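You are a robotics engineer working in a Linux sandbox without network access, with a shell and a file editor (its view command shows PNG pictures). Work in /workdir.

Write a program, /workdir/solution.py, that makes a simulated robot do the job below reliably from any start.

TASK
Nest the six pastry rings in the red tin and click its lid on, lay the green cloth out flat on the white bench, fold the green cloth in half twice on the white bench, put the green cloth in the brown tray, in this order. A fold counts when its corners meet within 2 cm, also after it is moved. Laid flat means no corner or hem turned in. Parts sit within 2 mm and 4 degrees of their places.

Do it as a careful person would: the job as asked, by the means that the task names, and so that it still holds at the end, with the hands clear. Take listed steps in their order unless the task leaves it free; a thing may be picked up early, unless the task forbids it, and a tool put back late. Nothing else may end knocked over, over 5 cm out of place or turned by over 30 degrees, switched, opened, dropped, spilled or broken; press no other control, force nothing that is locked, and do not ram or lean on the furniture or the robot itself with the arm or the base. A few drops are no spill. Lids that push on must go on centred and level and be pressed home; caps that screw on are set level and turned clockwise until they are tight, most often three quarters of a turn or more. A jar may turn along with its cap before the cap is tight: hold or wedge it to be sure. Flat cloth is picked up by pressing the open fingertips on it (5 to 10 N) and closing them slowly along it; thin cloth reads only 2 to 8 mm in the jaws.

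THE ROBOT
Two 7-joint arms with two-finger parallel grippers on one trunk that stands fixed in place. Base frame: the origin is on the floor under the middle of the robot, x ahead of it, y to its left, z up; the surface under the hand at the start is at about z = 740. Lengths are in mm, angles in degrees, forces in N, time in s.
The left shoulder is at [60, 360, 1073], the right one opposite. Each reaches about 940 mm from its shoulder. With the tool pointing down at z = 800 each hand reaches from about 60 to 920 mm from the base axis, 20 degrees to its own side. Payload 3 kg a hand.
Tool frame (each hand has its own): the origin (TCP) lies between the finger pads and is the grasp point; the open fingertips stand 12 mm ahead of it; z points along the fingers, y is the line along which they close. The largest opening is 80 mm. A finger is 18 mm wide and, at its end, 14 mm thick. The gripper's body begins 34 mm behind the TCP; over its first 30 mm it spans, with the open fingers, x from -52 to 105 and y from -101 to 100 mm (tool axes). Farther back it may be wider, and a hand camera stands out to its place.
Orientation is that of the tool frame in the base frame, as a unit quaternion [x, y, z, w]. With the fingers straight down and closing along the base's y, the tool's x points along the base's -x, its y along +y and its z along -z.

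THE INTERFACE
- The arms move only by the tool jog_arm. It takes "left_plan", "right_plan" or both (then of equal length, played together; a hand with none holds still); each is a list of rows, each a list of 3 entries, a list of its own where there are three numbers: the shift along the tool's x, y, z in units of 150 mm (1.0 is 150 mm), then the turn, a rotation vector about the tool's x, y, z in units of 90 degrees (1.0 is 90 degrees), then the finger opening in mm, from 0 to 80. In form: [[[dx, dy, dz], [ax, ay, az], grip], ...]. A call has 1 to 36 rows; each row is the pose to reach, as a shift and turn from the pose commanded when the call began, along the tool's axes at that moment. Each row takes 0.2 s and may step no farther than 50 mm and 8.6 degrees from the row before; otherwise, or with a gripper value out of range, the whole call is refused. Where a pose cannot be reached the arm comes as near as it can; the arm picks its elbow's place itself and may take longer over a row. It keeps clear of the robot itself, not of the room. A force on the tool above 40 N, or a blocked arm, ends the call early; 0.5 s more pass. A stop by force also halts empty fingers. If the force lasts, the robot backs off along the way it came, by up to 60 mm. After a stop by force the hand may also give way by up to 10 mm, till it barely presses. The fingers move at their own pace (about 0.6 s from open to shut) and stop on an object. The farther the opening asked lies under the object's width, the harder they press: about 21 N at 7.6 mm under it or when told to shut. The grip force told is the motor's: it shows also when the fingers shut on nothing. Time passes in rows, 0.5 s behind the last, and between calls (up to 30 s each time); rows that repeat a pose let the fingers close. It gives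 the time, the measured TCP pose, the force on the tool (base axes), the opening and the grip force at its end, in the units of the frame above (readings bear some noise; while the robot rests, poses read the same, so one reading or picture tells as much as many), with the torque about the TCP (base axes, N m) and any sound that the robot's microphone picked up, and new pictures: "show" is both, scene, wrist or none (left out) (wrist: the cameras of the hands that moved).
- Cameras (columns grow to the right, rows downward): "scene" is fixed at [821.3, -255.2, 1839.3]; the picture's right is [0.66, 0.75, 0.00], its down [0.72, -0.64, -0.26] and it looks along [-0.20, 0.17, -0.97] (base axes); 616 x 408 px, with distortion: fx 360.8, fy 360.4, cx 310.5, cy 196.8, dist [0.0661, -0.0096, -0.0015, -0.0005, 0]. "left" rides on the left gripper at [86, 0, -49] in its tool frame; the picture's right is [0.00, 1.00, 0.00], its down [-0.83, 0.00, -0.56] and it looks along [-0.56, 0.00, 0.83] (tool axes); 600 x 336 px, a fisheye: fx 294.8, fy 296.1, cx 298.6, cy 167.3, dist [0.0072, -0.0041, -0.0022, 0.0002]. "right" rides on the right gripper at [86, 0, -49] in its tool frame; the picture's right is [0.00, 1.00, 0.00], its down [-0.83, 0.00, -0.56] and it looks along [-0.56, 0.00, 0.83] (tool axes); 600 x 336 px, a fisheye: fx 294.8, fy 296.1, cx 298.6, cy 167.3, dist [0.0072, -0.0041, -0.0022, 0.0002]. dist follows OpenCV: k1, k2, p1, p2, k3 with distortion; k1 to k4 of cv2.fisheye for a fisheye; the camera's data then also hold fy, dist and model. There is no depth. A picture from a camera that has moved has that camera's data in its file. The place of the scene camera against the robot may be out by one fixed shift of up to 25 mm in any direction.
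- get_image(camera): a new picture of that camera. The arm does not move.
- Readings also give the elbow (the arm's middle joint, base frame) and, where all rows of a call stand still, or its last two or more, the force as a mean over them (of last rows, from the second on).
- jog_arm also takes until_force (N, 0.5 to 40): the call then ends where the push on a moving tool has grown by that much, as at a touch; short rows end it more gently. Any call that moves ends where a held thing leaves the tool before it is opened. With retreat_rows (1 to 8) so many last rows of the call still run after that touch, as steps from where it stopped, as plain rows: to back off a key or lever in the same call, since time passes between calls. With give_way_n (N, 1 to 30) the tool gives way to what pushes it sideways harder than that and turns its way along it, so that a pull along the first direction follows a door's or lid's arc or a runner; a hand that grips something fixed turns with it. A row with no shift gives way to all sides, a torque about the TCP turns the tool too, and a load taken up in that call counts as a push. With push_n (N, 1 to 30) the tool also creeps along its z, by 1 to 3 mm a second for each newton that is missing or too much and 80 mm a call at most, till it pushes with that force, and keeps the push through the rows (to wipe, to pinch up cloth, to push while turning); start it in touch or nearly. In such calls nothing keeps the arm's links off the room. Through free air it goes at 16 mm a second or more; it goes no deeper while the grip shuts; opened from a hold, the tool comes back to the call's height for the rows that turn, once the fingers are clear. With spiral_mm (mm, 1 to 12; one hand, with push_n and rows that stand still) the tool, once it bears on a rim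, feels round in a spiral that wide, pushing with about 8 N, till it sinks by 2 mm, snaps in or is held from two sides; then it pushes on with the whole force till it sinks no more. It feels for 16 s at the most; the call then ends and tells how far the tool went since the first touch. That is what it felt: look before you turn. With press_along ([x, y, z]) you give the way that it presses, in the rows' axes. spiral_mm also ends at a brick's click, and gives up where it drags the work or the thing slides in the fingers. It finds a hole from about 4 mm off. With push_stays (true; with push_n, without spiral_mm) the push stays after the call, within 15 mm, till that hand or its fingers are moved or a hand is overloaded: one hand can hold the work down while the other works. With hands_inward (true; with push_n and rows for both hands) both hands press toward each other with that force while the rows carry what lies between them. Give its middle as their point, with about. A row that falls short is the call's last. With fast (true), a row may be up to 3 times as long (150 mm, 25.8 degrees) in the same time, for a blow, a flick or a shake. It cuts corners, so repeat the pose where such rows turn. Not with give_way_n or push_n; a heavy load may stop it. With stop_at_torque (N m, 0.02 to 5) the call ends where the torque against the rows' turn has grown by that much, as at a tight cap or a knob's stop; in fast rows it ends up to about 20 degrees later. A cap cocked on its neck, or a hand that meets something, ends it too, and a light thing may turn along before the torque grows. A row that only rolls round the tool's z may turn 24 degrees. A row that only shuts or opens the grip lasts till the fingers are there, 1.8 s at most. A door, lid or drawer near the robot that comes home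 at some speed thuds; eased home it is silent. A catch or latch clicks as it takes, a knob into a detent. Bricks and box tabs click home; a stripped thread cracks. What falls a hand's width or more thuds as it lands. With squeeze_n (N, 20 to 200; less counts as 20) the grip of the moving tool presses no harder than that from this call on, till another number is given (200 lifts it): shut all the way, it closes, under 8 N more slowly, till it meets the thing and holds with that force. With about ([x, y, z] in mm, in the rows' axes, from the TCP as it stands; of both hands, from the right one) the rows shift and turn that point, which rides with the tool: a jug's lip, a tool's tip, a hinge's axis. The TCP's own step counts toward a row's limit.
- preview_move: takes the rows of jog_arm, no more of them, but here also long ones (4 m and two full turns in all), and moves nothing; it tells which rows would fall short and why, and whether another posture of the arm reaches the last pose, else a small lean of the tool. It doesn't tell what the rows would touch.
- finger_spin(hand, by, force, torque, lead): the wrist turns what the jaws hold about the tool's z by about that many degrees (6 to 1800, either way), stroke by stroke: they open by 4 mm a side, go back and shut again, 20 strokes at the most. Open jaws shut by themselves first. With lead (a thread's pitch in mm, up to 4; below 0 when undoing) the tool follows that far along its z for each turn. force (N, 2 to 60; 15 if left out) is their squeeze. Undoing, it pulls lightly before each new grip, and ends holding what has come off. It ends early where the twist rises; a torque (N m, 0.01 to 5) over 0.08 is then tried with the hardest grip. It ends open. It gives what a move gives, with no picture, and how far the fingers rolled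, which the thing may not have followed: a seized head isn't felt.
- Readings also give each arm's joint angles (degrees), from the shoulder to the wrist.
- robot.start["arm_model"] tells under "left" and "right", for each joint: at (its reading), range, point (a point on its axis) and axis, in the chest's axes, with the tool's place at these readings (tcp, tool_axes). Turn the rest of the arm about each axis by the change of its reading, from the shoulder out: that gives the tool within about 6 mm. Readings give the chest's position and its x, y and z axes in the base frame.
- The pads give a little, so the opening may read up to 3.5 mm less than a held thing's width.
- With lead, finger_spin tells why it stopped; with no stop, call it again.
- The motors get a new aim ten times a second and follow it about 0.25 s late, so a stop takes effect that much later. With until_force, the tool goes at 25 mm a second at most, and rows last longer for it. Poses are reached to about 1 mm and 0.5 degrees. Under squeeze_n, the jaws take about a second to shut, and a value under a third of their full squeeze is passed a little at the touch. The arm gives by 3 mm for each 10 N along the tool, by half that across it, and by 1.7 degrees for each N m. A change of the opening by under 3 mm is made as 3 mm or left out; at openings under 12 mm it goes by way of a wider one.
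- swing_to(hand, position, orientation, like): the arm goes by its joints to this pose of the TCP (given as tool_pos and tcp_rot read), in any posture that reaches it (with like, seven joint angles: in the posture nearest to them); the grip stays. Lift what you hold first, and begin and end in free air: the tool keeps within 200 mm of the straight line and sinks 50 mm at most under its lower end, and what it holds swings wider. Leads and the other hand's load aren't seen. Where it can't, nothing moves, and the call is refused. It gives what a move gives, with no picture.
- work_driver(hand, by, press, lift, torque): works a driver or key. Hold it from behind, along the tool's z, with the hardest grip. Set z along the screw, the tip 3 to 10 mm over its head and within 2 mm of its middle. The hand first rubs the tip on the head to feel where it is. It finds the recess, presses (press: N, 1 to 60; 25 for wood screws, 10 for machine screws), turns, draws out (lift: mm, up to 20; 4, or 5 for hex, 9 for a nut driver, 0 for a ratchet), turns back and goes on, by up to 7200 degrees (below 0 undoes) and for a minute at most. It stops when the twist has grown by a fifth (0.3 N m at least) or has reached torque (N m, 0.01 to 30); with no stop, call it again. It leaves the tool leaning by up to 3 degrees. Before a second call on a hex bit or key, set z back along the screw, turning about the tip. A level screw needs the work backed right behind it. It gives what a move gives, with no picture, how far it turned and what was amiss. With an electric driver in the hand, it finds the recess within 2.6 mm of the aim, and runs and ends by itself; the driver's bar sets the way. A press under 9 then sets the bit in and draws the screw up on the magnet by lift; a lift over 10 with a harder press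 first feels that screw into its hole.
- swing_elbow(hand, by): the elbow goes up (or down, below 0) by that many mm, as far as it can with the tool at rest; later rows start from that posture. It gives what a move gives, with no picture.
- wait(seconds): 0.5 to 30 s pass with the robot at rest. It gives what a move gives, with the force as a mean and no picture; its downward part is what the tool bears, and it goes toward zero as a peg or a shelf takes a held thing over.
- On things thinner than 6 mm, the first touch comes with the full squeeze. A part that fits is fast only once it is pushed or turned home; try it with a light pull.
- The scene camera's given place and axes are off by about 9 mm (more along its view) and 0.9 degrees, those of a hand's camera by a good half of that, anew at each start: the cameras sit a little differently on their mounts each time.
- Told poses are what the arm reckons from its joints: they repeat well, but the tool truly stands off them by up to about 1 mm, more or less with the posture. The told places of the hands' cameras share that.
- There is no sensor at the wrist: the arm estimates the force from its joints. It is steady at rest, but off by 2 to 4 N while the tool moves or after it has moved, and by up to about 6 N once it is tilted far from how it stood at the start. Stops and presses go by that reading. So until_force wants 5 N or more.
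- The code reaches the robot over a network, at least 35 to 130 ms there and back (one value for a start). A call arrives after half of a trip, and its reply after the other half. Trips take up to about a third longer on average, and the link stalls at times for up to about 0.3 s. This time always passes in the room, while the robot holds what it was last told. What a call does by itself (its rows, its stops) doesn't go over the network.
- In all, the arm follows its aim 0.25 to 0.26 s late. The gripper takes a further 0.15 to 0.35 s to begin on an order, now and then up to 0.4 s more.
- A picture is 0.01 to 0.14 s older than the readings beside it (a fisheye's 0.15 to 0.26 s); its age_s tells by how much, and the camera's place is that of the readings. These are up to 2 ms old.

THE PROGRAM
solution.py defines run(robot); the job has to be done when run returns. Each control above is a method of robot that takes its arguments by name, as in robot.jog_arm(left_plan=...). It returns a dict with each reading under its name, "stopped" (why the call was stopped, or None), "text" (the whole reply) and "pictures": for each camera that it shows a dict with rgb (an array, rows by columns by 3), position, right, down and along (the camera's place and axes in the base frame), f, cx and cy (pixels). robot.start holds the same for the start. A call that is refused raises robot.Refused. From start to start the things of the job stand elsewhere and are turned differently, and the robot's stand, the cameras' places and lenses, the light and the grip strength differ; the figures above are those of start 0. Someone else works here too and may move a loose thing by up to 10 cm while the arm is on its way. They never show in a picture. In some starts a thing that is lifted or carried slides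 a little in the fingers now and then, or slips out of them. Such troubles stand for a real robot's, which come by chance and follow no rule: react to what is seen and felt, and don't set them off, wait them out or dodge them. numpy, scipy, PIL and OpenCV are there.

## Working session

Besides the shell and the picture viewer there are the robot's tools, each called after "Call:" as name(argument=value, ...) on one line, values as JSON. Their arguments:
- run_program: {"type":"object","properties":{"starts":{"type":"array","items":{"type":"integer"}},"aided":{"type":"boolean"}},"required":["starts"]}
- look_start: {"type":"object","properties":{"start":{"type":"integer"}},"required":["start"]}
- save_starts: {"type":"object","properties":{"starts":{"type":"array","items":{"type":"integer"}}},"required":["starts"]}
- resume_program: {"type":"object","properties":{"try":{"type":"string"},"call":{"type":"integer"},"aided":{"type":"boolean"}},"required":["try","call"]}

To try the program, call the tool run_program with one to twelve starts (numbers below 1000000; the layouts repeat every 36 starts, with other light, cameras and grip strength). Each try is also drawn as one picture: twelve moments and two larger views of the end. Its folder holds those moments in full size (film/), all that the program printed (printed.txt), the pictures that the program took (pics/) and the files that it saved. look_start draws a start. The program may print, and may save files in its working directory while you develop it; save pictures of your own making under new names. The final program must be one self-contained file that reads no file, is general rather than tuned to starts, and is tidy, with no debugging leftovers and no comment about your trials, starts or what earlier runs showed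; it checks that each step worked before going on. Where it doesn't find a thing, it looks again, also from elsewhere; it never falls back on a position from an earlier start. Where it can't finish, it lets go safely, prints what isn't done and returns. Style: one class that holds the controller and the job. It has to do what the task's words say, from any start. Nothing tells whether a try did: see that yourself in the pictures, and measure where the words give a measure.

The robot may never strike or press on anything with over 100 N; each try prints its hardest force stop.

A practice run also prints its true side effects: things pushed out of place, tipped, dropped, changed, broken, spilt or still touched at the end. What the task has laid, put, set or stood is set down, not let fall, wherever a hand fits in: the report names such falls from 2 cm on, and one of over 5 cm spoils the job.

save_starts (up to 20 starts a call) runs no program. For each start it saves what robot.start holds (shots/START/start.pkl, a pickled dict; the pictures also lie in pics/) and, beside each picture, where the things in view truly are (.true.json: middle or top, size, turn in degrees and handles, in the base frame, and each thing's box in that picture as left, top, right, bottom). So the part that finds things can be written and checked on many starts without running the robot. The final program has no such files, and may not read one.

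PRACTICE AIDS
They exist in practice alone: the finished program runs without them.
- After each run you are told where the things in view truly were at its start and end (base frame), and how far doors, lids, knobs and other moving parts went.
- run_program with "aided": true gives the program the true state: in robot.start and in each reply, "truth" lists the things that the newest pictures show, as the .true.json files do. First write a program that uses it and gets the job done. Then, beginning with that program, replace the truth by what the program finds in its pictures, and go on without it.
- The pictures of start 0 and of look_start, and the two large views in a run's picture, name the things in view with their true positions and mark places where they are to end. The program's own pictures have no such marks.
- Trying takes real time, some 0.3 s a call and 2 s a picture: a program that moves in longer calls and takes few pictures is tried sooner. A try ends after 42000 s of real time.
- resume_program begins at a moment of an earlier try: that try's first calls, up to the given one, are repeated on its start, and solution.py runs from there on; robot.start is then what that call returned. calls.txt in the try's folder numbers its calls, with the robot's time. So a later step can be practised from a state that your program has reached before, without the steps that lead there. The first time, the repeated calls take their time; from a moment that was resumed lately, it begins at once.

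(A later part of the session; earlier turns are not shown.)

Call:
run_program(starts=[44,49,65,39,51,37,46,68,43,45,36,70], aided=true)

```text
start 44: the program ran to its end; ended at 981 s after 485 calls; force stops 1, the hardest at 40 N; side effects: none; picture: runs/076_start44/film.png
truly, at the start (base frame, mm): red tin middle [446.0, 350.0, 750.0], turned -89.0 degrees; purple pastry ring middle [483.0, 218.0, 755.0], turned -175.0 degrees; green pastry ring middle [335.0, 204.0, 755.0], turned -122.0 degrees; yellow pastry ring middle [364.0, 282.0, 755.0], turned -171.0 degrees; orange pastry ring middle [395.0, 98.0, 755.0], turned 82.0 degrees; pink pastry ring middle [564.0, -20.0, 755.0], turned 43.0 degrees; teal pastry ring middle [269.0, -36.0, 755.0], turned 161.0 degrees; red tin lid middle [586.0, 234.0, 764.0], turned -155.0 degrees; green cloth middle [456.0, -120.0, 761.0], its own corners [[361.0, -23.0, 741.0], [478.0, -52.0, 741.0], [509.0, -163.0, 788.0], [399.0, -263.0, 747.0]], 26% lying open; white bench top [560.0, -110.0, 740.0], turned -90.0 degrees; shift tray top [420.0, -510.0, 744.0], turned -90.0 degrees; brown tray middle [420.0, -510.0, 755.0], turned -90.0 degrees
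truly, at the end (base frame, mm): red tin middle [731.0, 416.0, 750.0], turned -89.0 degrees; red tin lid middle [731.0, 416.0, 774.0], turned -141.0 degrees; green cloth middle [634.0, 10.0, 746.0], its own corners [[523.0, 206.0, 741.0], [803.0, 231.0, 751.0], [733.0, -116.0, 741.0], [528.0, -131.0, 743.0]], 72% lying open; white bench top [560.0, -110.0, 740.0], turned -90.0 degrees
le "solution.py", line 1883, in g
    try: r=f(s,*a,**k)
           ~^^^^^^^^^^
  File "solution.py", line 1719, in spread
    points = self.see_cloth()
  File "solution.py", line 1988, in see_cloth
    if s.state['clock']>getattr(s,'limit',1500): raise RuntimeError('dev time limit')
                                                 ^^^^^^^^^^^^^^^^^^^^^^^^^^^^^^^^^^^^
RuntimeError: dev time limit

start 49: the program ran to its end; ended at 1076 s after 523 calls; force stops 1, the hardest at 74 N; side effects: none; picture: runs/076_start49/film.png
truly, at the start (base frame, mm): red tin middle [552.0, 267.0, 750.0], turned -86.0 degrees; purple pastry ring middle [359.0, 139.0, 755.0], turned 85.0 degrees; green pastry ring middle [378.0, 453.0, 755.0], turned -133.0 degrees; yellow pastry ring middle [385.0, 217.0, 755.0], turned -120.0 degrees; orange pastry ring middle [421.0, 323.0, 755.0], turned -135.0 degrees; pink pastry ring middle [271.0, 297.0, 755.0], turned -45.0 degrees; teal pastry ring middle [390.0, 37.0, 755.0], turned -25.0 degrees; red tin lid middle [582.0, 120.0, 764.0], turned -158.0 degrees; green cloth middle [523.0, -53.0, 763.0], its own corners [[457.0, 52.0, 741.0], [571.0, 1.0, 741.0], [593.0, -65.0, 772.0], [444.0, -88.0, 796.0]], 20% lying open; white bench top [610.0, -60.0, 740.0], turned -90.0 degrees; shift tray top [470.0, -460.0, 744.0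], turned -90.0 degrees; brown tray middle [470.0, -460.0, 755.0], turned -90.0 degrees
truly, at the end (base frame, mm): red tin middle [731.0, 466.0, 750.0], turned -86.0 degrees; red tin lid middle [731.0, 466.0, 774.0], turned -145.0 degrees; green cloth middle [517.0, 8.0, 745.0], its own corners [[425.0, 311.0, 741.0], [594.0, 80.0, 741.0], [447.0, -300.0, 749.0], [659.0, -82.0, 743.0]], 48% lying open; white bench top [610.0, -60.0, 740.0], turned -90.0 degrees; shift tray top [470.0, -460.0, 744.0], turned -90.0 degrees; brown tray middle [470.0, -460.0, 755.0], turned -90.0 degrees
le "solution.py", line 1883, in g
    try: r=f(s,*a,**k)
           ~^^^^^^^^^^
  File "solution.py", line 1719, in spread
    points = self.see_cloth()
  File "solution.py", line 1988, in see_cloth
    if s.state['clock']>getattr(s,'limit',1500): raise RuntimeError('dev time limit')
                                                 ^^^^^^^^^^^^^^^^^^^^^^^^^^^^^^^^^^^^
RuntimeError: dev time limit

start 65: the program ran to its end; ended at 31 s after 19 calls; force stops 0; side effects: none; picture: runs/076_start65/film.png
truly, at the start (base frame, mm): red tin middle [688.0, 227.0, 750.0], turned 86.0 degrees; purple pastry ring middle [662.0, 561.0, 755.0], turned -71.0 degrees; green pastry ring middle [334.0, 392.0, 755.0], turned 96.0 degrees; yellow pastry ring middle [457.0, 358.0, 755.0], turned 174.0 degrees; orange pastry ring middle [329.0, 123.0, 755.0], turned 46.0 degrees; pink pastry ring middle [360.0, 457.0, 755.0], turned 30.0 degrees; teal pastry ring middle [408.0, 249.0, 755.0], turned -74.0 degrees; red tin lid middle [698.0, 420.0, 764.0], turned 34.0 degrees; green cloth middle [489.0, 3.0, 763.0], its own corners [[417.0, 110.0, 741.0], [538.0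, 64.0, 741.0], [563.0, 5.0, 765.0], [398.0, -8.0, 800.0]], 20% lying open; white bench top [610.0, 40.0, 740.0], turned -90.0 degrees; shift tray top [470.0, -360.0, 744.0], turned -90.0 degrees; brown tray middle [470.0, -360.0, 755.0], turned -90.0 degrees
truly, at the end (base frame, mm): red tin middle [688.0, 227.0, 750.0], turned 86.0 degrees; purple pastry ring middle [662.0, 561.0, 755.0], turned -71.0 degrees; green pastry ring middle [334.0, 392.0, 755.0], turned 96.0 degrees; yellow pastry ring middle [457.0, 358.0, 755.0], turned 174.0 degrees; orange pastry ring middle [329.0, 123.0, 755.0], turned 46.0 degrees; pink pastry ring middle [360.0, 457.0, 755.0], turned 30.0 degrees; teal pastry ring middle [408.0, 249.0, 755.0], turned -74.0 degrees; red tin lid middle [698.0, 420.0, 764.0], turned 34.0 degrees; green cloth middle [489.0, 3.0, 763.0], its own corners [[417.0, 110.0, 741.0], [538.0, 64.0, 741.0], [563.0, 5.0, 765.0], [398.0, -8.0, 800.0]], 20% lying open; white bench top [610.0, 40.0, 740.0], turned -90.0 degrees; shift tray top [470.0, -360.0, 744.0], turned -90.0 degrees; brown tray middle [470.0, -360.0, 755.0], turned -90.0 degrees
FAILED the tin is not found

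start 39: the program ran to its end; ended at 996 s after 501 calls; force stops 0; side effects: none; picture: runs/076_start39/film.png
truly, at the start (base frame, mm): red tin middle [410.0, 461.0, 750.0], turned -104.0 degrees; purple pastry ring middle [531.0, 240.0, 755.0], turned -14.0 degrees; green pastry ring middle [450.0, 291.0, 755.0], turned -79.0 degrees; yellow pastry ring middle [682.0, 117.0, 755.0], turned 57.0 degrees; orange pastry ring middle [556.0, 416.0, 755.0], turned -167.0 degrees; pink pastry ring middle [541.0, 111.0, 755.0], turned -13.0 degrees; teal pastry ring middle [413.0, 180.0, 755.0], turned -114.0 degrees; red tin lid middle [680.0, 442.0, 764.0], turned -102.0 degrees; green cloth middle [624.0, -99.0, 760.0], its own corners [[585.0, 38.0, 741.0], [671.0, -35.0, 741.0], [664.0, -166.0, 780.0], [544.0, -212.0, 741.0]], 30% lying open; white bench top [660.0, -60.0, 740.0], turned -90.0 degrees; shift tray top [520.0, -460.0, 744.0], turned -90.0 degrees; brown tray middle [520.0, -460.0, 755.0], turned -90.0 degrees
truly, at the end (base frame, mm): red tin middle [731.0, 468.0, 750.0], turned -104.0 degrees; red tin lid middle [731.0, 468.0, 774.0], turned -94.0 degrees; green cloth middle [591.0, 19.0, 744.0], its own corners [[754.0, 272.0, 746.0], [405.0, 232.0, 741.0], [416.0, -224.0, 745.0], [698.0, -142.0, 753.0]], 89% lying open; white bench top [660.0, -60.0, 740.0], turned -90.0 degrees; shift tray top [520.0, -460.0, 744.0], turned -90.0 degrees; brown tray middle [520.0, -460.0, 755.0], turned -90.0 degrees
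le "solution.py", line 1883, in g
    try: r=f(s,*a,**k)
           ~^^^^^^^^^^
  File "solution.py", line 1719, in spread
    points = self.see_cloth()
  File "solution.py", line 1988, in see_cloth
    if s.state['clock']>getattr(s,'limit',1500): raise RuntimeError('dev time limit')
                                                 ^^^^^^^^^^^^^^^^^^^^^^^^^^^^^^^^^^^^
RuntimeError: dev time limit

start 51: the program ran to its end; ended at 1006 s after 537 calls; force stops 1, the hardest at 46 N; side effects: none; picture: runs/076_start51/film.png
truly, at the start (base frame, mm): red tin middle [717.0, 61.0, 750.0], turned 152.0 degrees; purple pastry ring middle [536.0, 80.0, 755.0], turned -14.0 degrees; green pastry ring middle [472.0, 219.0, 755.0], turned -96.0 degrees; yellow pastry ring middle [711.0, 278.0, 755.0], turned 52.0 degrees; orange pastry ring middle [563.0, 301.0, 755.0], turned -107.0 degrees; pink pastry ring middle [423.0, -26.0, 755.0], turned -73.0 degrees; teal pastry ring middle [396.0, 114.0, 755.0], turned -160.0 degrees; red tin lid middle [426.0, 412.0, 764.0], turned 113.0 degrees; green cloth middle [608.0, -131.0, 759.0], its own corners [[577.0, 5.0, 741.0], [658.0, -74.0, 741.0], [642.0, -168.0, 766.0], [517.0, -236.0, 741.0]], 25% lying open; white bench top [660.0, -110.0, 740.0], turned -90.0 degrees; shift tray top [520.0, -510.0, 744.0], turned -90.0 degrees; brown tray middle [520.0, -510.0, 755.0], turned -90.0 degrees
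truly, at the end (base frame, mm): red tin middle [731.0, 416.0, 750.0], turned 152.0 degrees; red tin lid middle [731.0, 416.0, 774.0], turned 80.0 degrees; green cloth middle [585.0, 7.0, 742.0], its own corners [[744.0, -246.0, 747.0], [400.0, -220.0, 744.0], [416.0, 258.0, 746.0], [719.0, 207.0, 742.0]], 95% lying open; white bench top [660.0, -110.0, 740.0], turned -90.0 degrees; shift tray top [520.0, -510.0, 744.0], turned -90.0 degrees; brown tray middle [520.0, -510.0, 755.0], turned -90.0 degrees
le "solution.py", line 1883, in g
    try: r=f(s,*a,**k)
           ~^^^^^^^^^^
  File "solution.py", line 1719, in spread
    points = self.see_cloth()
  File "solution.py", line 1988, in see_cloth
    if s.state['clock']>getattr(s,'limit',1500): raise RuntimeError('dev time limit')
                                                 ^^^^^^^^^^^^^^^^^^^^^^^^^^^^^^^^^^^^
RuntimeError: dev time limit

start 37: the program ran to its end; ended at 1000 s after 526 calls; force stops 0; side effects: none; picture: runs/076_start37/film.png
truly, at the start (base frame, mm): red tin middle [543.0, 410.0, 750.0], turned 8.0 degrees; purple pastry ring middle [760.0, 410.0, 755.0], turned 100.0 degrees; green pastry ring middle [421.0, 362.0, 755.0], turned 22.0 degrees; yellow pastry ring middle [361.0, 105.0, 755.0], turned 134.0 degrees; orange pastry ring middle [458.0, 464.0, 755.0], turned -160.0 degrees; pink pastry ring middle [665.0, 227.0, 755.0], turned -110.0 degrees; teal pastry ring middle [630.0, 283.0, 755.0], turned -17.0 degrees; red tin lid middle [593.0, 184.0, 764.0], turned 89.0 degrees; green cloth middle [646.0, -40.0, 761.0], its own corners [[577.0, 75.0, 741.0], [681.0, 11.0, 741.0], [690.0, -53.0, 761.0], [586.0, -132.0, 741.0]], 22% lying open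; white bench top [660.0, -10.0, 740.0], turned -90.0 degrees; shift tray top [520.0, -410.0, 744.0], turned -90.0 degrees; brown tray middle [520.0, -410.0, 755.0], turned -90.0 degrees
truly, at the end (base frame, mm): red tin middle [730.0, 515.0, 750.0], turned 8.0 degrees; red tin lid middle [730.0, 515.0, 774.0], turned 113.0 degrees; green cloth middle [629.0, 46.0, 743.0], its own corners [[447.0, 281.0, 741.0], [799.0, 288.0, 741.0], [764.0, -181.0, 741.0], [500.0, -97.0, 747.0]], 87% lying open; white bench top [660.0, -10.0, 740.0], turned -90.0 degrees; shift tray top [520.0, -410.0, 744.0], turned -90.0 degrees; brown tray middle [520.0, -410.0, 755.0], turned -90.0 degrees
le "solution.py", line 1883, in g
    try: r=f(s,*a,**k)
           ~^^^^^^^^^^
  File "solution.py", line 1719, in spread
    points = self.see_cloth()
  File "solution.py", line 1988, in see_cloth
    if s.state['clock']>getattr(s,'limit',1500): raise RuntimeError('dev time limit')
                                                 ^^^^^^^^^^^^^^^^^^^^^^^^^^^^^^^^^^^^
RuntimeError: dev time limit

start 46: the program ran to its end; ended at 985 s after 499 calls; force stops 2, the hardest at 61 N; side effects: none; picture: runs/076_start46/film.png
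truly, at the start (base frame, mm): red tin middle [551.0, 470.0, 750.0], turned -122.0 degrees; purple pastry ring middle [628.0, 270.0, 755.0], turned -3.0 degrees; green pastry ring middle [460.0, 323.0, 755.0], turned -12.0 degrees; yellow pastry ring middle [695.0, 429.0, 755.0], turned -149.0 degrees; orange pastry ring middle [437.0, 407.0, 755.0], turned 13.0 degrees; pink pastry ring middle [432.0, 206.0, 755.0], turned -92.0 degrees; teal pastry ring middle [380.0, 103.0, 755.0], turned -109.0 degrees; red tin lid middle [744.0, 139.0, 764.0], turned 72.0 degrees; green cloth middle [676.0, -127.0, 759.0], its own corners [[654.0, 5.0, 741.0], [734.0, -82.0, 741.0], [723.0, -146.0, 759.0], [554.0, -208.0, 743.0]], 24% lying open; white bench top [710.0, -60.0, 740.0], turned -90.0 degrees; shift tray top [570.0, -460.0, 744.0], turned -90.0 degrees
truly, at the end (base frame, mm): red tin middle [730.0, 468.0, 750.0], turned -122.0 degrees; red tin lid middle [730.0, 468.0, 774.0], turned 102.0 degrees; green cloth middle [558.0, -25.0, 744.0], its own corners [[416.0, 234.0, 747.0], [765.0, 178.0, 742.0], [605.0, -124.0, 741.0], [466.0, -211.0, 744.0]], 81% lying open; white bench top [710.0, -60.0, 740.0], turned -90.0 degrees; shift tray top [570.0, -460.0, 744.0], turned -90.0 degrees; brown tray middle [570.0, -460.0, 755.0], turned -90.0 degrees
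le "solution.py", line 1883, in g
    try: r=f(s,*a,**k)
           ~^^^^^^^^^^
  File "solution.py", line 1719, in spread
    points = self.see_cloth()
  File "solution.py", line 1988, in see_cloth
    if s.state['clock']>getattr(s,'limit',1500): raise RuntimeError('dev time limit')
                                                 ^^^^^^^^^^^^^^^^^^^^^^^^^^^^^^^^^^^^
RuntimeError: dev time limit

start 68: the program ran to its end; ended at 1052 s after 551 calls; force stops 1, the hardest at 46 N; side effects: none; picture: runs/076_start68/film.png
truly, at the start (base frame, mm): red tin middle [625.0, 221.0, 750.0], turned -68.0 degrees; purple pastry ring middle [596.0, 68.0, 755.0], turned 8.0 degrees; green pastry ring middle [457.0, 199.0, 755.0], turned -23.0 degrees; yellow pastry ring middle [425.0, 345.0, 755.0], turned 176.0 degrees; orange pastry ring middle [516.0, 24.0, 755.0], turned -160.0 degrees; pink pastry ring middle [562.0, 342.0, 755.0], turned -117.0 degrees; teal pastry ring middle [820.0, 82.0, 755.0], turned 106.0 degrees; red tin lid middle [831.0, 212.0, 764.0], turned 76.0 degrees; green cloth middle [663.0, -116.0, 758.0], its own corners [[558.0, -31.0, 741.0], [666.0, -45.0, 741.0], [713.0, -120.0, 763.0], [613.0, -232.0, 741.0]], 26% lying open; white bench top [710.0, -110.0, 740.0], turned -90.0 degrees; shift tray top [570.0, -510.0, 744.0], turned -90.0 degrees; brown tray middle [570.0, -510.0, 755.0], turned -90.0 degrees
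truly, at the end (base frame, mm): red tin middle [730.0, 415.0, 750.0], turned -68.0 degrees; red tin lid middle [730.0, 415.0, 774.0], turned 73.0 degrees; green cloth middle [629.0, 4.0, 745.0], its own corners [[791.0, -93.0, 753.0], [452.0, -104.0, 752.0], [503.0, 249.0, 741.0], [801.0, 213.0, 761.0]], 75% lying open; white bench top [710.0, -110.0, 740.0], turned -90.0 degrees; shift tray top [570.0, -510.0, 744.0], turned -90.0 degrees; brown tray middle [570.0, -510.0, 755.0], turned -90.0 degrees
[555] flat own [[406,250,743],[757,257,741],[766,-234,744],[419,-227,753]] nn 351 all 603 open 0.97 top 753
[593] failed a corner of the cloth is not where it should be
le "solution.py", line 1883, in g
    try: r=f(s,*a,**k)
           ~^^^^^^^^^^
  File "solution.py", line 1719, in spread
    points = self.see_cloth()
  File "solution.py", line 1988, in see_cloth
    if s.state['clock']>getattr(s,'limit',1500): raise RuntimeError('dev time limit')
                                                 ^^^^^^^^^^^^^^^^^^^^^^^^^^^^^^^^^^^^
RuntimeError: dev time limit

start 43: the program ran to its end; ended at 1033 s after 503 calls; force stops 0; side effects: none; picture: runs/076_start43/film.png
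truly, at the start (base frame, mm): red tin middle [467.0, 439.0, 750.0], turned -100.0 degrees; purple pastry ring middle [671.0, 264.0, 755.0], turned -150.0 degrees; green pastry ring middle [576.0, 283.0, 755.0], turned -144.0 degrees; yellow pastry ring middle [625.0, 416.0, 755.0], turned 69.0 degrees; orange pastry ring middle [705.0, 96.0, 755.0], turned -164.0 degrees; pink pastry ring middle [576.0, 138.0, 755.0], turned -168.0 degrees; teal pastry ring middle [650.0, 33.0, 755.0], turned -154.0 degrees; red tin lid middle [809.0, 29.0, 764.0], turned 109.0 degrees; green cloth middle [728.0, -131.0, 760.0], its own corners [[640.0, -26.0, 741.0], [753.0, -59.0, 741.0], [776.0, -117.0, 766.0], [741.0, -220.0, 761.0]], 23% lying open; white bench top [760.0, -110.0, 740.0], turned -90.0 degrees; shift tray top [620.0, -510.0, 744.0], turned -90.0 degrees; brown tray middle [620.0, -510.0, 755.0], turned -90.0 degrees
truly, at the end (base frame, mm): red tin middle [730.0, 417.0, 750.0], turned -100.0 degrees; red tin lid middle [730.0, 417.0, 774.0], turned -66.0 degrees; green cloth middle [625.0, -12.0, 744.0], its own corners [[795.0, 227.0, 744.0], [442.0, 210.0, 742.0], [488.0, -101.0, 745.0], [724.0, -179.0, 741.0]], 76% lying open; white bench top [760.0, -110.0, 740.0], turned -90.0 degrees; shift tray top [620.0, -510.0, 744.0], turned -90.0 degrees; brown tray middle [620.0, -510.0, 755.0], turned -90.0 degrees
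le "solution.py", line 1883, in g
    try: r=f(s,*a,**k)
           ~^^^^^^^^^^
  File "solution.py", line 1719, in spread
    points = self.see_cloth()
  File "solution.py", line 1988, in see_cloth
    if s.state['clock']>getattr(s,'limit',1500): raise RuntimeError('dev time limit')
                                                 ^^^^^^^^^^^^^^^^^^^^^^^^^^^^^^^^^^^^
RuntimeError: dev time limit

start 45: the program ran to its end; ended at 1028 s after 600 calls; force stops 1, the hardest at 40 N; side effects: none; picture: runs/076_start45/film.png
truly, at the start (base frame, mm): red tin middle [922.0, 373.0, 750.0], turned 149.0 degrees; purple pastry ring middle [511.0, 472.0, 755.0], turned 4.0 degrees; green pastry ring middle [828.0, 218.0, 755.0], turned 160.0 degrees; yellow pastry ring middle [466.0, 135.0, 755.0], turned -158.0 degrees; orange pastry ring middle [748.0, 121.0, 755.0], turned 99.0 degrees; pink pastry ring middle [642.0, 156.0, 755.0], turned 58.0 degrees; teal pastry ring middle [693.0, 474.0, 755.0], turned -18.0 degrees; red tin lid middle [646.0, 303.0, 764.0], turned 32.0 degrees; green cloth middle [699.0, -52.0, 760.0], its own corners [[619.0, 57.0, 741.0], [721.0, 20.0, 741.0], [744.0, -80.0, 764.0], [663.0, -74.0, 767.0]], 22% lying open; white bench top [760.0, -10.0, 740.0], turned -90.0 degrees; shift tray top [620.0, -410.0, 744.0], turned -90.0 degrees; brown tray middle [620.0, -410.0, 755.0], turned -90.0 degrees
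truly, at the end (base frame, mm): red tin middle [731.0, 516.0, 750.0], turned 150.0 degrees; red tin lid middle [731.0, 516.0, 774.0], turned -139.0 degrees; green cloth middle [623.0, 196.0, 744.0], its own corners [[439.0, 139.0, 744.0], [653.0, 391.0, 752.0], [616.0, 405.0, 744.0], [424.0, 117.0, 741.0]], 50% lying open; white bench top [760.0, -10.0, 740.0], turned -90.0 degrees; shift tray top [620.0, -410.0, 744.0], turned -90.0 degrees
[976] flat own [[442,305,741],[787,301,755],[803,-182,741],[453,-185,743]] nn 350 all 606 open 0.98 top 755
exp
    try: pts=attempt(s); break
             ~~~~~~~^^^
  File "solution.py", line 2019, in attempt
    pts=s.see_cloth(); mark(s,'fold1',rel2(s,45))
  File "solution.py", line 1988, in see_cloth
    if s.state['clock']>getattr(s,'limit',1500): raise RuntimeError('dev time limit')
                                                 ^^^^^^^^^^^^^^^^^^^^^^^^^^^^^^^^^^^^
RuntimeError: dev time limit

start 36: the program ran to its end; ended at 1019 s after 540 calls; force stops 0; side effects: shift tray was pushed out of place; picture: runs/076_start36/film.png
truly, at the start (base frame, mm): red tin middle [758.0, 290.0, 750.0], turned 90.0 degrees; purple pastry ring middle [674.0, 141.0, 755.0], turned -95.0 degrees; green pastry ring middle [565.0, 266.0, 755.0], turned -78.0 degrees; yellow pastry ring middle [674.0, 215.0, 755.0], turned -176.0 degrees; orange pastry ring middle [638.0, 368.0, 755.0], turned 144.0 degrees; pink pastry ring middle [596.0, 96.0, 755.0], turned -117.0 degrees; teal pastry ring middle [813.0, 147.0, 755.0], turned 23.0 degrees; red tin lid middle [882.0, 378.0, 764.0], turned 97.0 degrees; green cloth middle [783.0, -54.0, 759.0], its own corners [[732.0, 77.0, 741.0], [824.0, 4.0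, 741.0], [826.0, -106.0, 766.0], [685.0, -155.0, 741.0]], 25% lying open; white bench top [810.0, -10.0, 740.0], turned -90.0 degrees; shift tray top [670.0, -410.0, 744.0], turned -90.0 degrees
truly, at the end (base frame, mm): red tin middle [731.0, 516.0, 750.0], turned 90.0 degrees; red tin lid middle [731.0, 516.0, 774.0], turned -121.0 degrees; green cloth middle [571.0, 23.0, 746.0], its own corners [[509.0, 144.0, 755.0], [462.0, 102.0, 746.0], [458.0, 124.0, 748.0], [495.0, 129.0, 743.0]], 27% lying open; white bench top [810.0, -10.0, 740.0], turned -90.0 degrees; shift tray top [822.0, 23.0, 744.0], turned 0.0 degrees; brown tray middle [822.0, 23.0, 755.0], turned 0.0 degrees
[832] flat own [[455,290,743],[796,292,741],[818,-185,748],[475,-188,749]] nn 343 all 598 open 0.95 top 754
[897] fold1 [[0,0,756],[-19,337,742],[-30,334,741],[-10,-20,738]] nn 29 all 357 top 762
[970] fold2 [[0,0,755],[-47,-42,746],[-51,-20,748],[-14,-15,743]] nn 24 all 64 top 770
nish(s,pts)
    ~~~~~~^^^^^^^
  File "solution.py", line 2032, in finish
    s.stow(s.see_cloth()); mark(s,'stowed',rel2(s,90))
           ~~~~~~~~~~~^^
  File "solution.py", line 1988, in see_cloth
    if s.state['clock']>getattr(s,'limit',1500): raise RuntimeError('dev time limit')
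                                                 ^^^^^^^^^^^^^^^^^^^^^^^^^^^^^^^^^^^^
RuntimeError: dev time limit

start 70: the program ran to its end; ended at 1039 s after 500 calls; force stops 0; side effects: none; picture: runs/076_start70/film.png
truly, at the start (base frame, mm): red tin middle [855.0, 346.0, 750.0], turned 123.0 degrees; purple pastry ring middle [621.0, 238.0, 755.0], turned -74.0 degrees; green pastry ring middle [529.0, 224.0, 755.0], turned 101.0 degrees; yellow pastry ring middle [667.0, 365.0, 755.0], turned -126.0 degrees; orange pastry ring middle [562.0, 441.0, 755.0], turned 145.0 degrees; pink pastry ring middle [829.0, 188.0, 755.0], turned -25.0 degrees; teal pastry ring middle [760.0, 92.0, 755.0], turned 125.0 degrees; red tin lid middle [624.0, 99.0, 764.0], turned -16.0 degrees; green cloth middle [648.0, -116.0, 761.0], its own corners [[624.0, 10.0, 741.0], [712.0, -60.0, 741.0], [728.0, -142.0, 752.0], [573.0, -98.0, 741.0]], 22% lying open; white bench top [810.0, -60.0, 740.0], turned -90.0 degrees; shift tray top [670.0, -460.0, 744.0], turned -90.0 degrees; brown tray middle [670.0, -460.0, 755.0], turned -90.0 degrees
truly, at the end (base frame, mm): red tin middle [731.0, 467.0, 750.0], turned 124.0 degrees; red tin lid middle [731.0, 467.0, 774.0], turned 10.0 degrees; green cloth middle [750.0, 14.0, 749.0], its own corners [[849.0, 194.0, 741.0], [741.0, 77.0, 744.0], [510.0, -126.0, 742.0], [844.0, -227.0, 741.0]], 43% lying open; white bench top [810.0, -60.0, 740.0], turned -90.0 degrees; shift tray top [670.0, -460.0, 744.0], turned -90.0 degrees; brown tray middle [670.0, -460.0, 755.0], turned -90.0 degrees
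le "solution.py", line 1883, in g
    try: r=f(s,*a,**k)
           ~^^^^^^^^^^
  File "solution.py", line 1719, in spread
    points = self.see_cloth()
  File "solution.py", line 1988, in see_cloth
    if s.state['clock']>getattr(s,'limit',1500): raise RuntimeError('dev time limit')
                                                 ^^^^^^^^^^^^^^^^^^^^^^^^^^^^^^^^^^^^
RuntimeError: dev time limit
```

```bash
cd /workdir; ls; wc -l src/*.py dev/*.py; python3 sl.py 076 | head -250
```

```text
__pycache__
build.sh
dev
dump.py
mb.py
mm.py
mont.py
mv.py
mz.py
mz2.py
pics
pk.py
runs
shots
sl.py
solution.py
src
start0
view
   448 src/10_head.py
   252 src/20_cloth_vision.py
   167 src/30_control.py
   429 src/40_rings.py
    92 src/50_room.py
   346 src/60_cloth.py
   113 src/70_fold.py
    61 dev/base.py
    17 dev/bite.py
    22 dev/c1.py
    24 dev/c2.py
    61 dev/c3.py
     8 dev/c4.py
    19 dev/c5.py
     6 dev/c6.py
    12 dev/c7.py
   106 dev/cd.py
    33 dev/chain.py
    14 dev/cl.py
    45 dev/dev.py
    23 dev/e1.py
    28 dev/e2.py
    13 dev/e3.py
    10 dev/e4.py
    45 dev/f1.py
    29 dev/kin.py
    31 dev/mock.py
    16 dev/off.py
    15 dev/p1.py
    28 dev/p2.py
     2 dev/r4.py
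    16 dev/s1.py
    12 dev/t1.py
    25 dev/t10.py
    15 dev/t11.py
    26 dev/t12.py
    29 dev/t2.py
    39 dev/t3.py
    22 dev/t4.py
    16 dev/t5.py
    25 dev/t6.py
    20 dev/t7.py
    11 dev/t8.py
    23 dev/t9.py
  2794 total
== runs/076_start36
!heard: snap 
388 p60 a43 none g3.1 tr g2.7 tl g2.9 S559 
514 p63 a76 [477 355] [677 -41] way 1 flaw 30 g1.6 g7.5 S430 
581 p68 a56 none g3.2 tl g4.2 tr g6.6 S560 
708 p71 a79 [676 92. ] [ 498. -253] way 1 flaw 45 g8.1 g2.6 S325 
778 p76 a158 [523 361] [ 504 -129] way -1 flaw 15 g2.3 g2.6 S432 
MARK flat own [[455,290,743],[796,292,741],[818,-185,748],[475,-188,749]] nn 343 all 598 open 0.95 top 754 g6.1/6.2 
MARK fold1 [[0,0,756],[-19,337,742],[-30,334,741],[-10,-20,738]] nn 29 all 357 top 762 g4.2/10.5 g3.9/10.4 g4.0/10.3 
MARK fold2 [[0,0,755],[-47,-42,746],[-51,-20,748],[-14,-15,743]] nn 24 all 64 top 770
== runs/076_start37
!heard: snap 
324 p49 a38 none g7.3 tl tl g2.1 tr g2.5 S561 
466 p53 a81 [694 172] [ 485 -236] way 1 flaw 26 g2.2 g2.9 S403 
534 p59 a163 [459 313] [ 465 -173] way -1 flaw 14 g2.9 g6.0 S432 
596 p62 a156 [422 313] [ 427 -172] way -1 flaw 15 g3.1 g0.0 g6.8 S431 
667 p65 a141 [756 252] [ 671 -143] way 1 flaw 37 g2.2 g7.3 S354 
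737 p68 a137 [794 261] [ 809. -146] way 1 flaw 28 g2.4 g7.8 S361 
811 p72 a141 [446 264] [ 473 -140] way -1 flaw 11 g3.4 g2.5 S338 
871 p75 a145 [413 235] [ 429 -143] way -1 flaw 17 g2.4 g2.7 S319 
933 p78 a131 [761 233] [ 715 -174] way 1 flaw 13 g5.1 g2.2 S399
== runs/076_start39
!heard: snap 
349 p50 a50 none g3.0 tr g6.3 tl g2.4 S431 tr g2.7 S543 
516 p54 a72 [423 303] [630. -64] way 1 flaw 31 g2.1 g0.0 g2.1 S397 
600 p60 a152 [439 219] [ 497 -189] way -1 flaw 34 g2.4 g2.1 S365 
661 p63 a153 [412 236] [ 434 -206] way -1 flaw 25 g2.4 g3.0 S380 
724 p66 a151 [759 243] [ 712 -171] way 1 flaw 46 g2.4 g3.0 S358 
799 p69 a152 [780 236. ] [ 774 -198] way 1 flaw 35 g2.4 !left the g12.3 S373 
880 p73 a151 [432. 203.] [ 516 -236] way -1 flaw 33 g2.4 g2.7 S386 
941 p76 a149 [407 255] [ 405 -227] way -1 flaw 12 g2.7 g1.8 S413
== runs/076_start43
!heard: snap 
326 p52 a39 none g5.1 tr g4.2 tl g2.9 S560 
449 p55 a85 [466 334] [627. -30.] way 1 flaw 47 g0.0 g6.7 g0.0 g2.2 S329 
548 p61 a60 none g2.9 tl g3.5 tr g2.9 S560 
680 p64 a80 [451 328] [618 -25] way 1 flaw 34 g6.4 g2.6 S341 
756 p70 a127 [435 171] [ 518 -188] way -1 flaw 42 g5.4 g4.8 S315 
824 p73 a138 [423 209] [ 437 -176] way -1 flaw 41 g2.6 !left the g7.4 S336 
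903 p76 a129 [764 184. ] [ 677 -208] way 1 flaw 12 g2.6 g3.5 S335 
968 p80 a136 [795 220] [ 776 -187] way 1 flaw 16 g2.6 g6.1 S352
== runs/076_start44
!heard: snap 
312 p50 a43 none g2.4 tr g6.2 tl g3.6 S464 tr g2.4 S559 !40 N 
489 p54 a85 [428 300] [627 -58] way 1 flaw 66 g3.6 g2.4 S367 
558 p60 a139 [457 214] [ 489 -195] way -1 flaw 30 g2.6 g2.9 S342 
614 p63 a146 [417 224] [ 422 -194] way -1 flaw 32 g2.6 g2.4 S357 
678 p66 a141 [759 209] [ 711 -207. ] way 1 flaw 33 g2.4 g6.0 S355 
756 p70 a143 [787 231] [ 783 -180] way 1 flaw 28 g2.2 g3.4 S350 
839 p74 a140 [434 208] [ 509. -184] way -1 flaw 18 g2.6 g2.9 S336 
911 p77 a149 [763 188] [ 727 -224] way 1 flaw 18 g0.0 g2.4 g7.4 S346
== runs/076_start45
!40 N !heard: snap 
605 p85 a37 none g3.6 tr g2.4 tl g2.4 S527 
726 p88 a82 [630 177] [ 442 -244] way 1 flaw 18 g1.9 g2.4 S404 
804 p94 a167 [458. 332.] [ 429 -159] way -1 flaw 8 g2.2 g2.6 S432 
856 p97 a165 [421 291] [ 423 -188] way -1 flaw 11 g2.2 g2.4 S432 
916 p100 a168 [733 295] [ 768 -184. ] way 1 flaw 13 g1.9 g2.4 S430 
MARK flat own [[442,305,741],[787,301,755],[803,-182,741],[453,-185,743]] nn 350 all 606 open 0.98 top 755 g6.0/2.2
== runs/076_start46
!heard: snap 
321 p48 a39 none g4.6 tr g1.9 tl g1.9 S559 
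441 p51 a87 [449 312] [663. -63] way 1 flaw 65 g2.2 g3.5 S393 
516 p57 a157 [783 256] [ 796 -232] way 1 flaw 12 g2.4 g2.4 S432 
581 p61 a164 [443 267] [ 470 -225] way -1 flaw 8 g1.9 g2.7 S432 
646 p65 a166 [405 250] [ 417 -229] way -1 flaw 12 g0.0 g3.0 !47 N g8.1 !61 N g52.9 S406 
757 p68 a150 [733 237] [ 708 -196] way 1 flaw 17 g0.0 g2.7 g6.2 S374 
846 p72 a144 [803 254] [ 781 -187] way 1 flaw 31 g6.5 g2.7 S378 
916 p76 a144 [442 223] [ 512 -180] way -1 flaw 43 g2.4 g0.0 g7.0 S351
== runs/076_start49
!heard: snap 
322 p48 a35 none g10.8 tl g4.0 tr g2.4 S559 
450 p51 a76 [624 57] [ 436. -278] way 1 flaw 44 g1.6 !74 N g2.8 S349 
541 p57 a137 [492 274] [ 467. -163] way -1 flaw 34 g2.4 g2.4 S382 
611 p60 a155 [427. 270] [ 413 -205] way -1 flaw 8 g2.4 g2.4 S431 
678 p63 a165 [738 211] [ 739 -236] way 1 flaw 42 g8.4 g0.0 g7.2 S378 
769 p67 a158 [484 305] [ 447 -180] way -1 flaw 6 g2.8 g0.0 g3.2 S412 
848 p70 a160 [419 260] [ 401 -217] way -1 flaw 11 g2.4 g2.0 S432 
911 p73 a163 [752 207] [ 748 -225] way 1 flaw 32 g2.4 g7.2 S377 
982 p77 a163 [789 231] [ 798 -191] way 1 flaw 13 g3.2 g8.4 !left the <stretch the cloth slipped> <lay_by_edge the cloth slipped> tr g2.4 S545
== runs/076_start51
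!heard: snap 
365 p54 a43 none g8.3 tr g2.6 tl g4.5 S489 
508 p57 a76 [643 146] [ 456. -270] way 1 flaw 20 g2.6 g9.0 S431 
584 p63 a105 [785 265] [ 786 -218] way 1 flaw 38 g2.6 g6.1 S432 
650 p69 a118 [452 167] [ 604 -239] way -1 flaw 10 g2.6 g0.0 g3.2 S366 
740 p73 a160 [417 238] [ 416 -210] way -1 flaw 10 g2.6 g2.2 S429 
796 p77 a168 [729 247] [ 754 -231] way 1 flaw 12 g2.6 g0.0 g2.6 S431 
878 p81 a143 [558. 296] [ 472 -182] way -1 flaw 10 g2.2 g0.0 g7.7 S432 
954 p85 a154 [379 238] [ 419 -231] way -1 flaw 9 g2.6 !46 N g2.2 S408
== runs/076_start65
<the tin is not found>
== runs/076_start68
!left the !heard: snap 
300 p50 a44 none g3.8 tr g3.5 tl g3.1 S558 
419 p53 a82 [649. 133] [ 458 -302] way 1 flaw 44 g2.4 g2.8 S431 
486 p59 a159 [436 264] [ 488 -229] way -1 flaw 9 g5.9 !46 N g35.0 S432 
MARK flat own [[406,250,743],[757,257,741],[766,-234,744],[419,-227,753]] nn 351 all 603 open 0.97 top 753 g2.4/2.4 <fold_first a corner of the cloth is not where it s> 
MARK failed a corner of the cloth is not where it should be 
606 p74 a86 none g3.1 tl g2.8 tr g5.6 S542 
726 p77 a81 [648 120] [ 456 -288] way 1 flaw 24 g2.1 g4.5 S412 
805 p83 a104 [791 254] [ 778 -209] way 1 flaw 28 g2.4 g3.8 S407 
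867 p89 a139 [443 255] [456 -99] way -1 flaw 31 g2.8 g3.1 S294 
924 p92 a136 [421 206] [ 391 -140] way -1 flaw 15 g8.4 g2.8 S284 
979 p96 a131 [751 187] [ 761 -208] way 1 flaw 12 g7.7 g0.0 g8.4 S321
== runs/076_start70
!out of reach !heard: snap 
399 p57 a38 none g2.7 tr g3.5 tl g7.8 S457 tr g3.9 S444 tl g7.0 S444 tr g3.1 S507 
642 p63 a66 none g2.7 tl g7.0 !left the <trail the cloth slipped> <lay_by_diagonal the cloth slipped> 
705 p65 a51 none g8.6 tl tl g4.7 tr g2.7 S560 
838 p69 a86 none g2.3 tr g0.0 g4.3 tl g3.1 S480 
976 p74 a66 [498 310] [693 -93] way 1 flaw 28 g2.3 g5.5 S431
```

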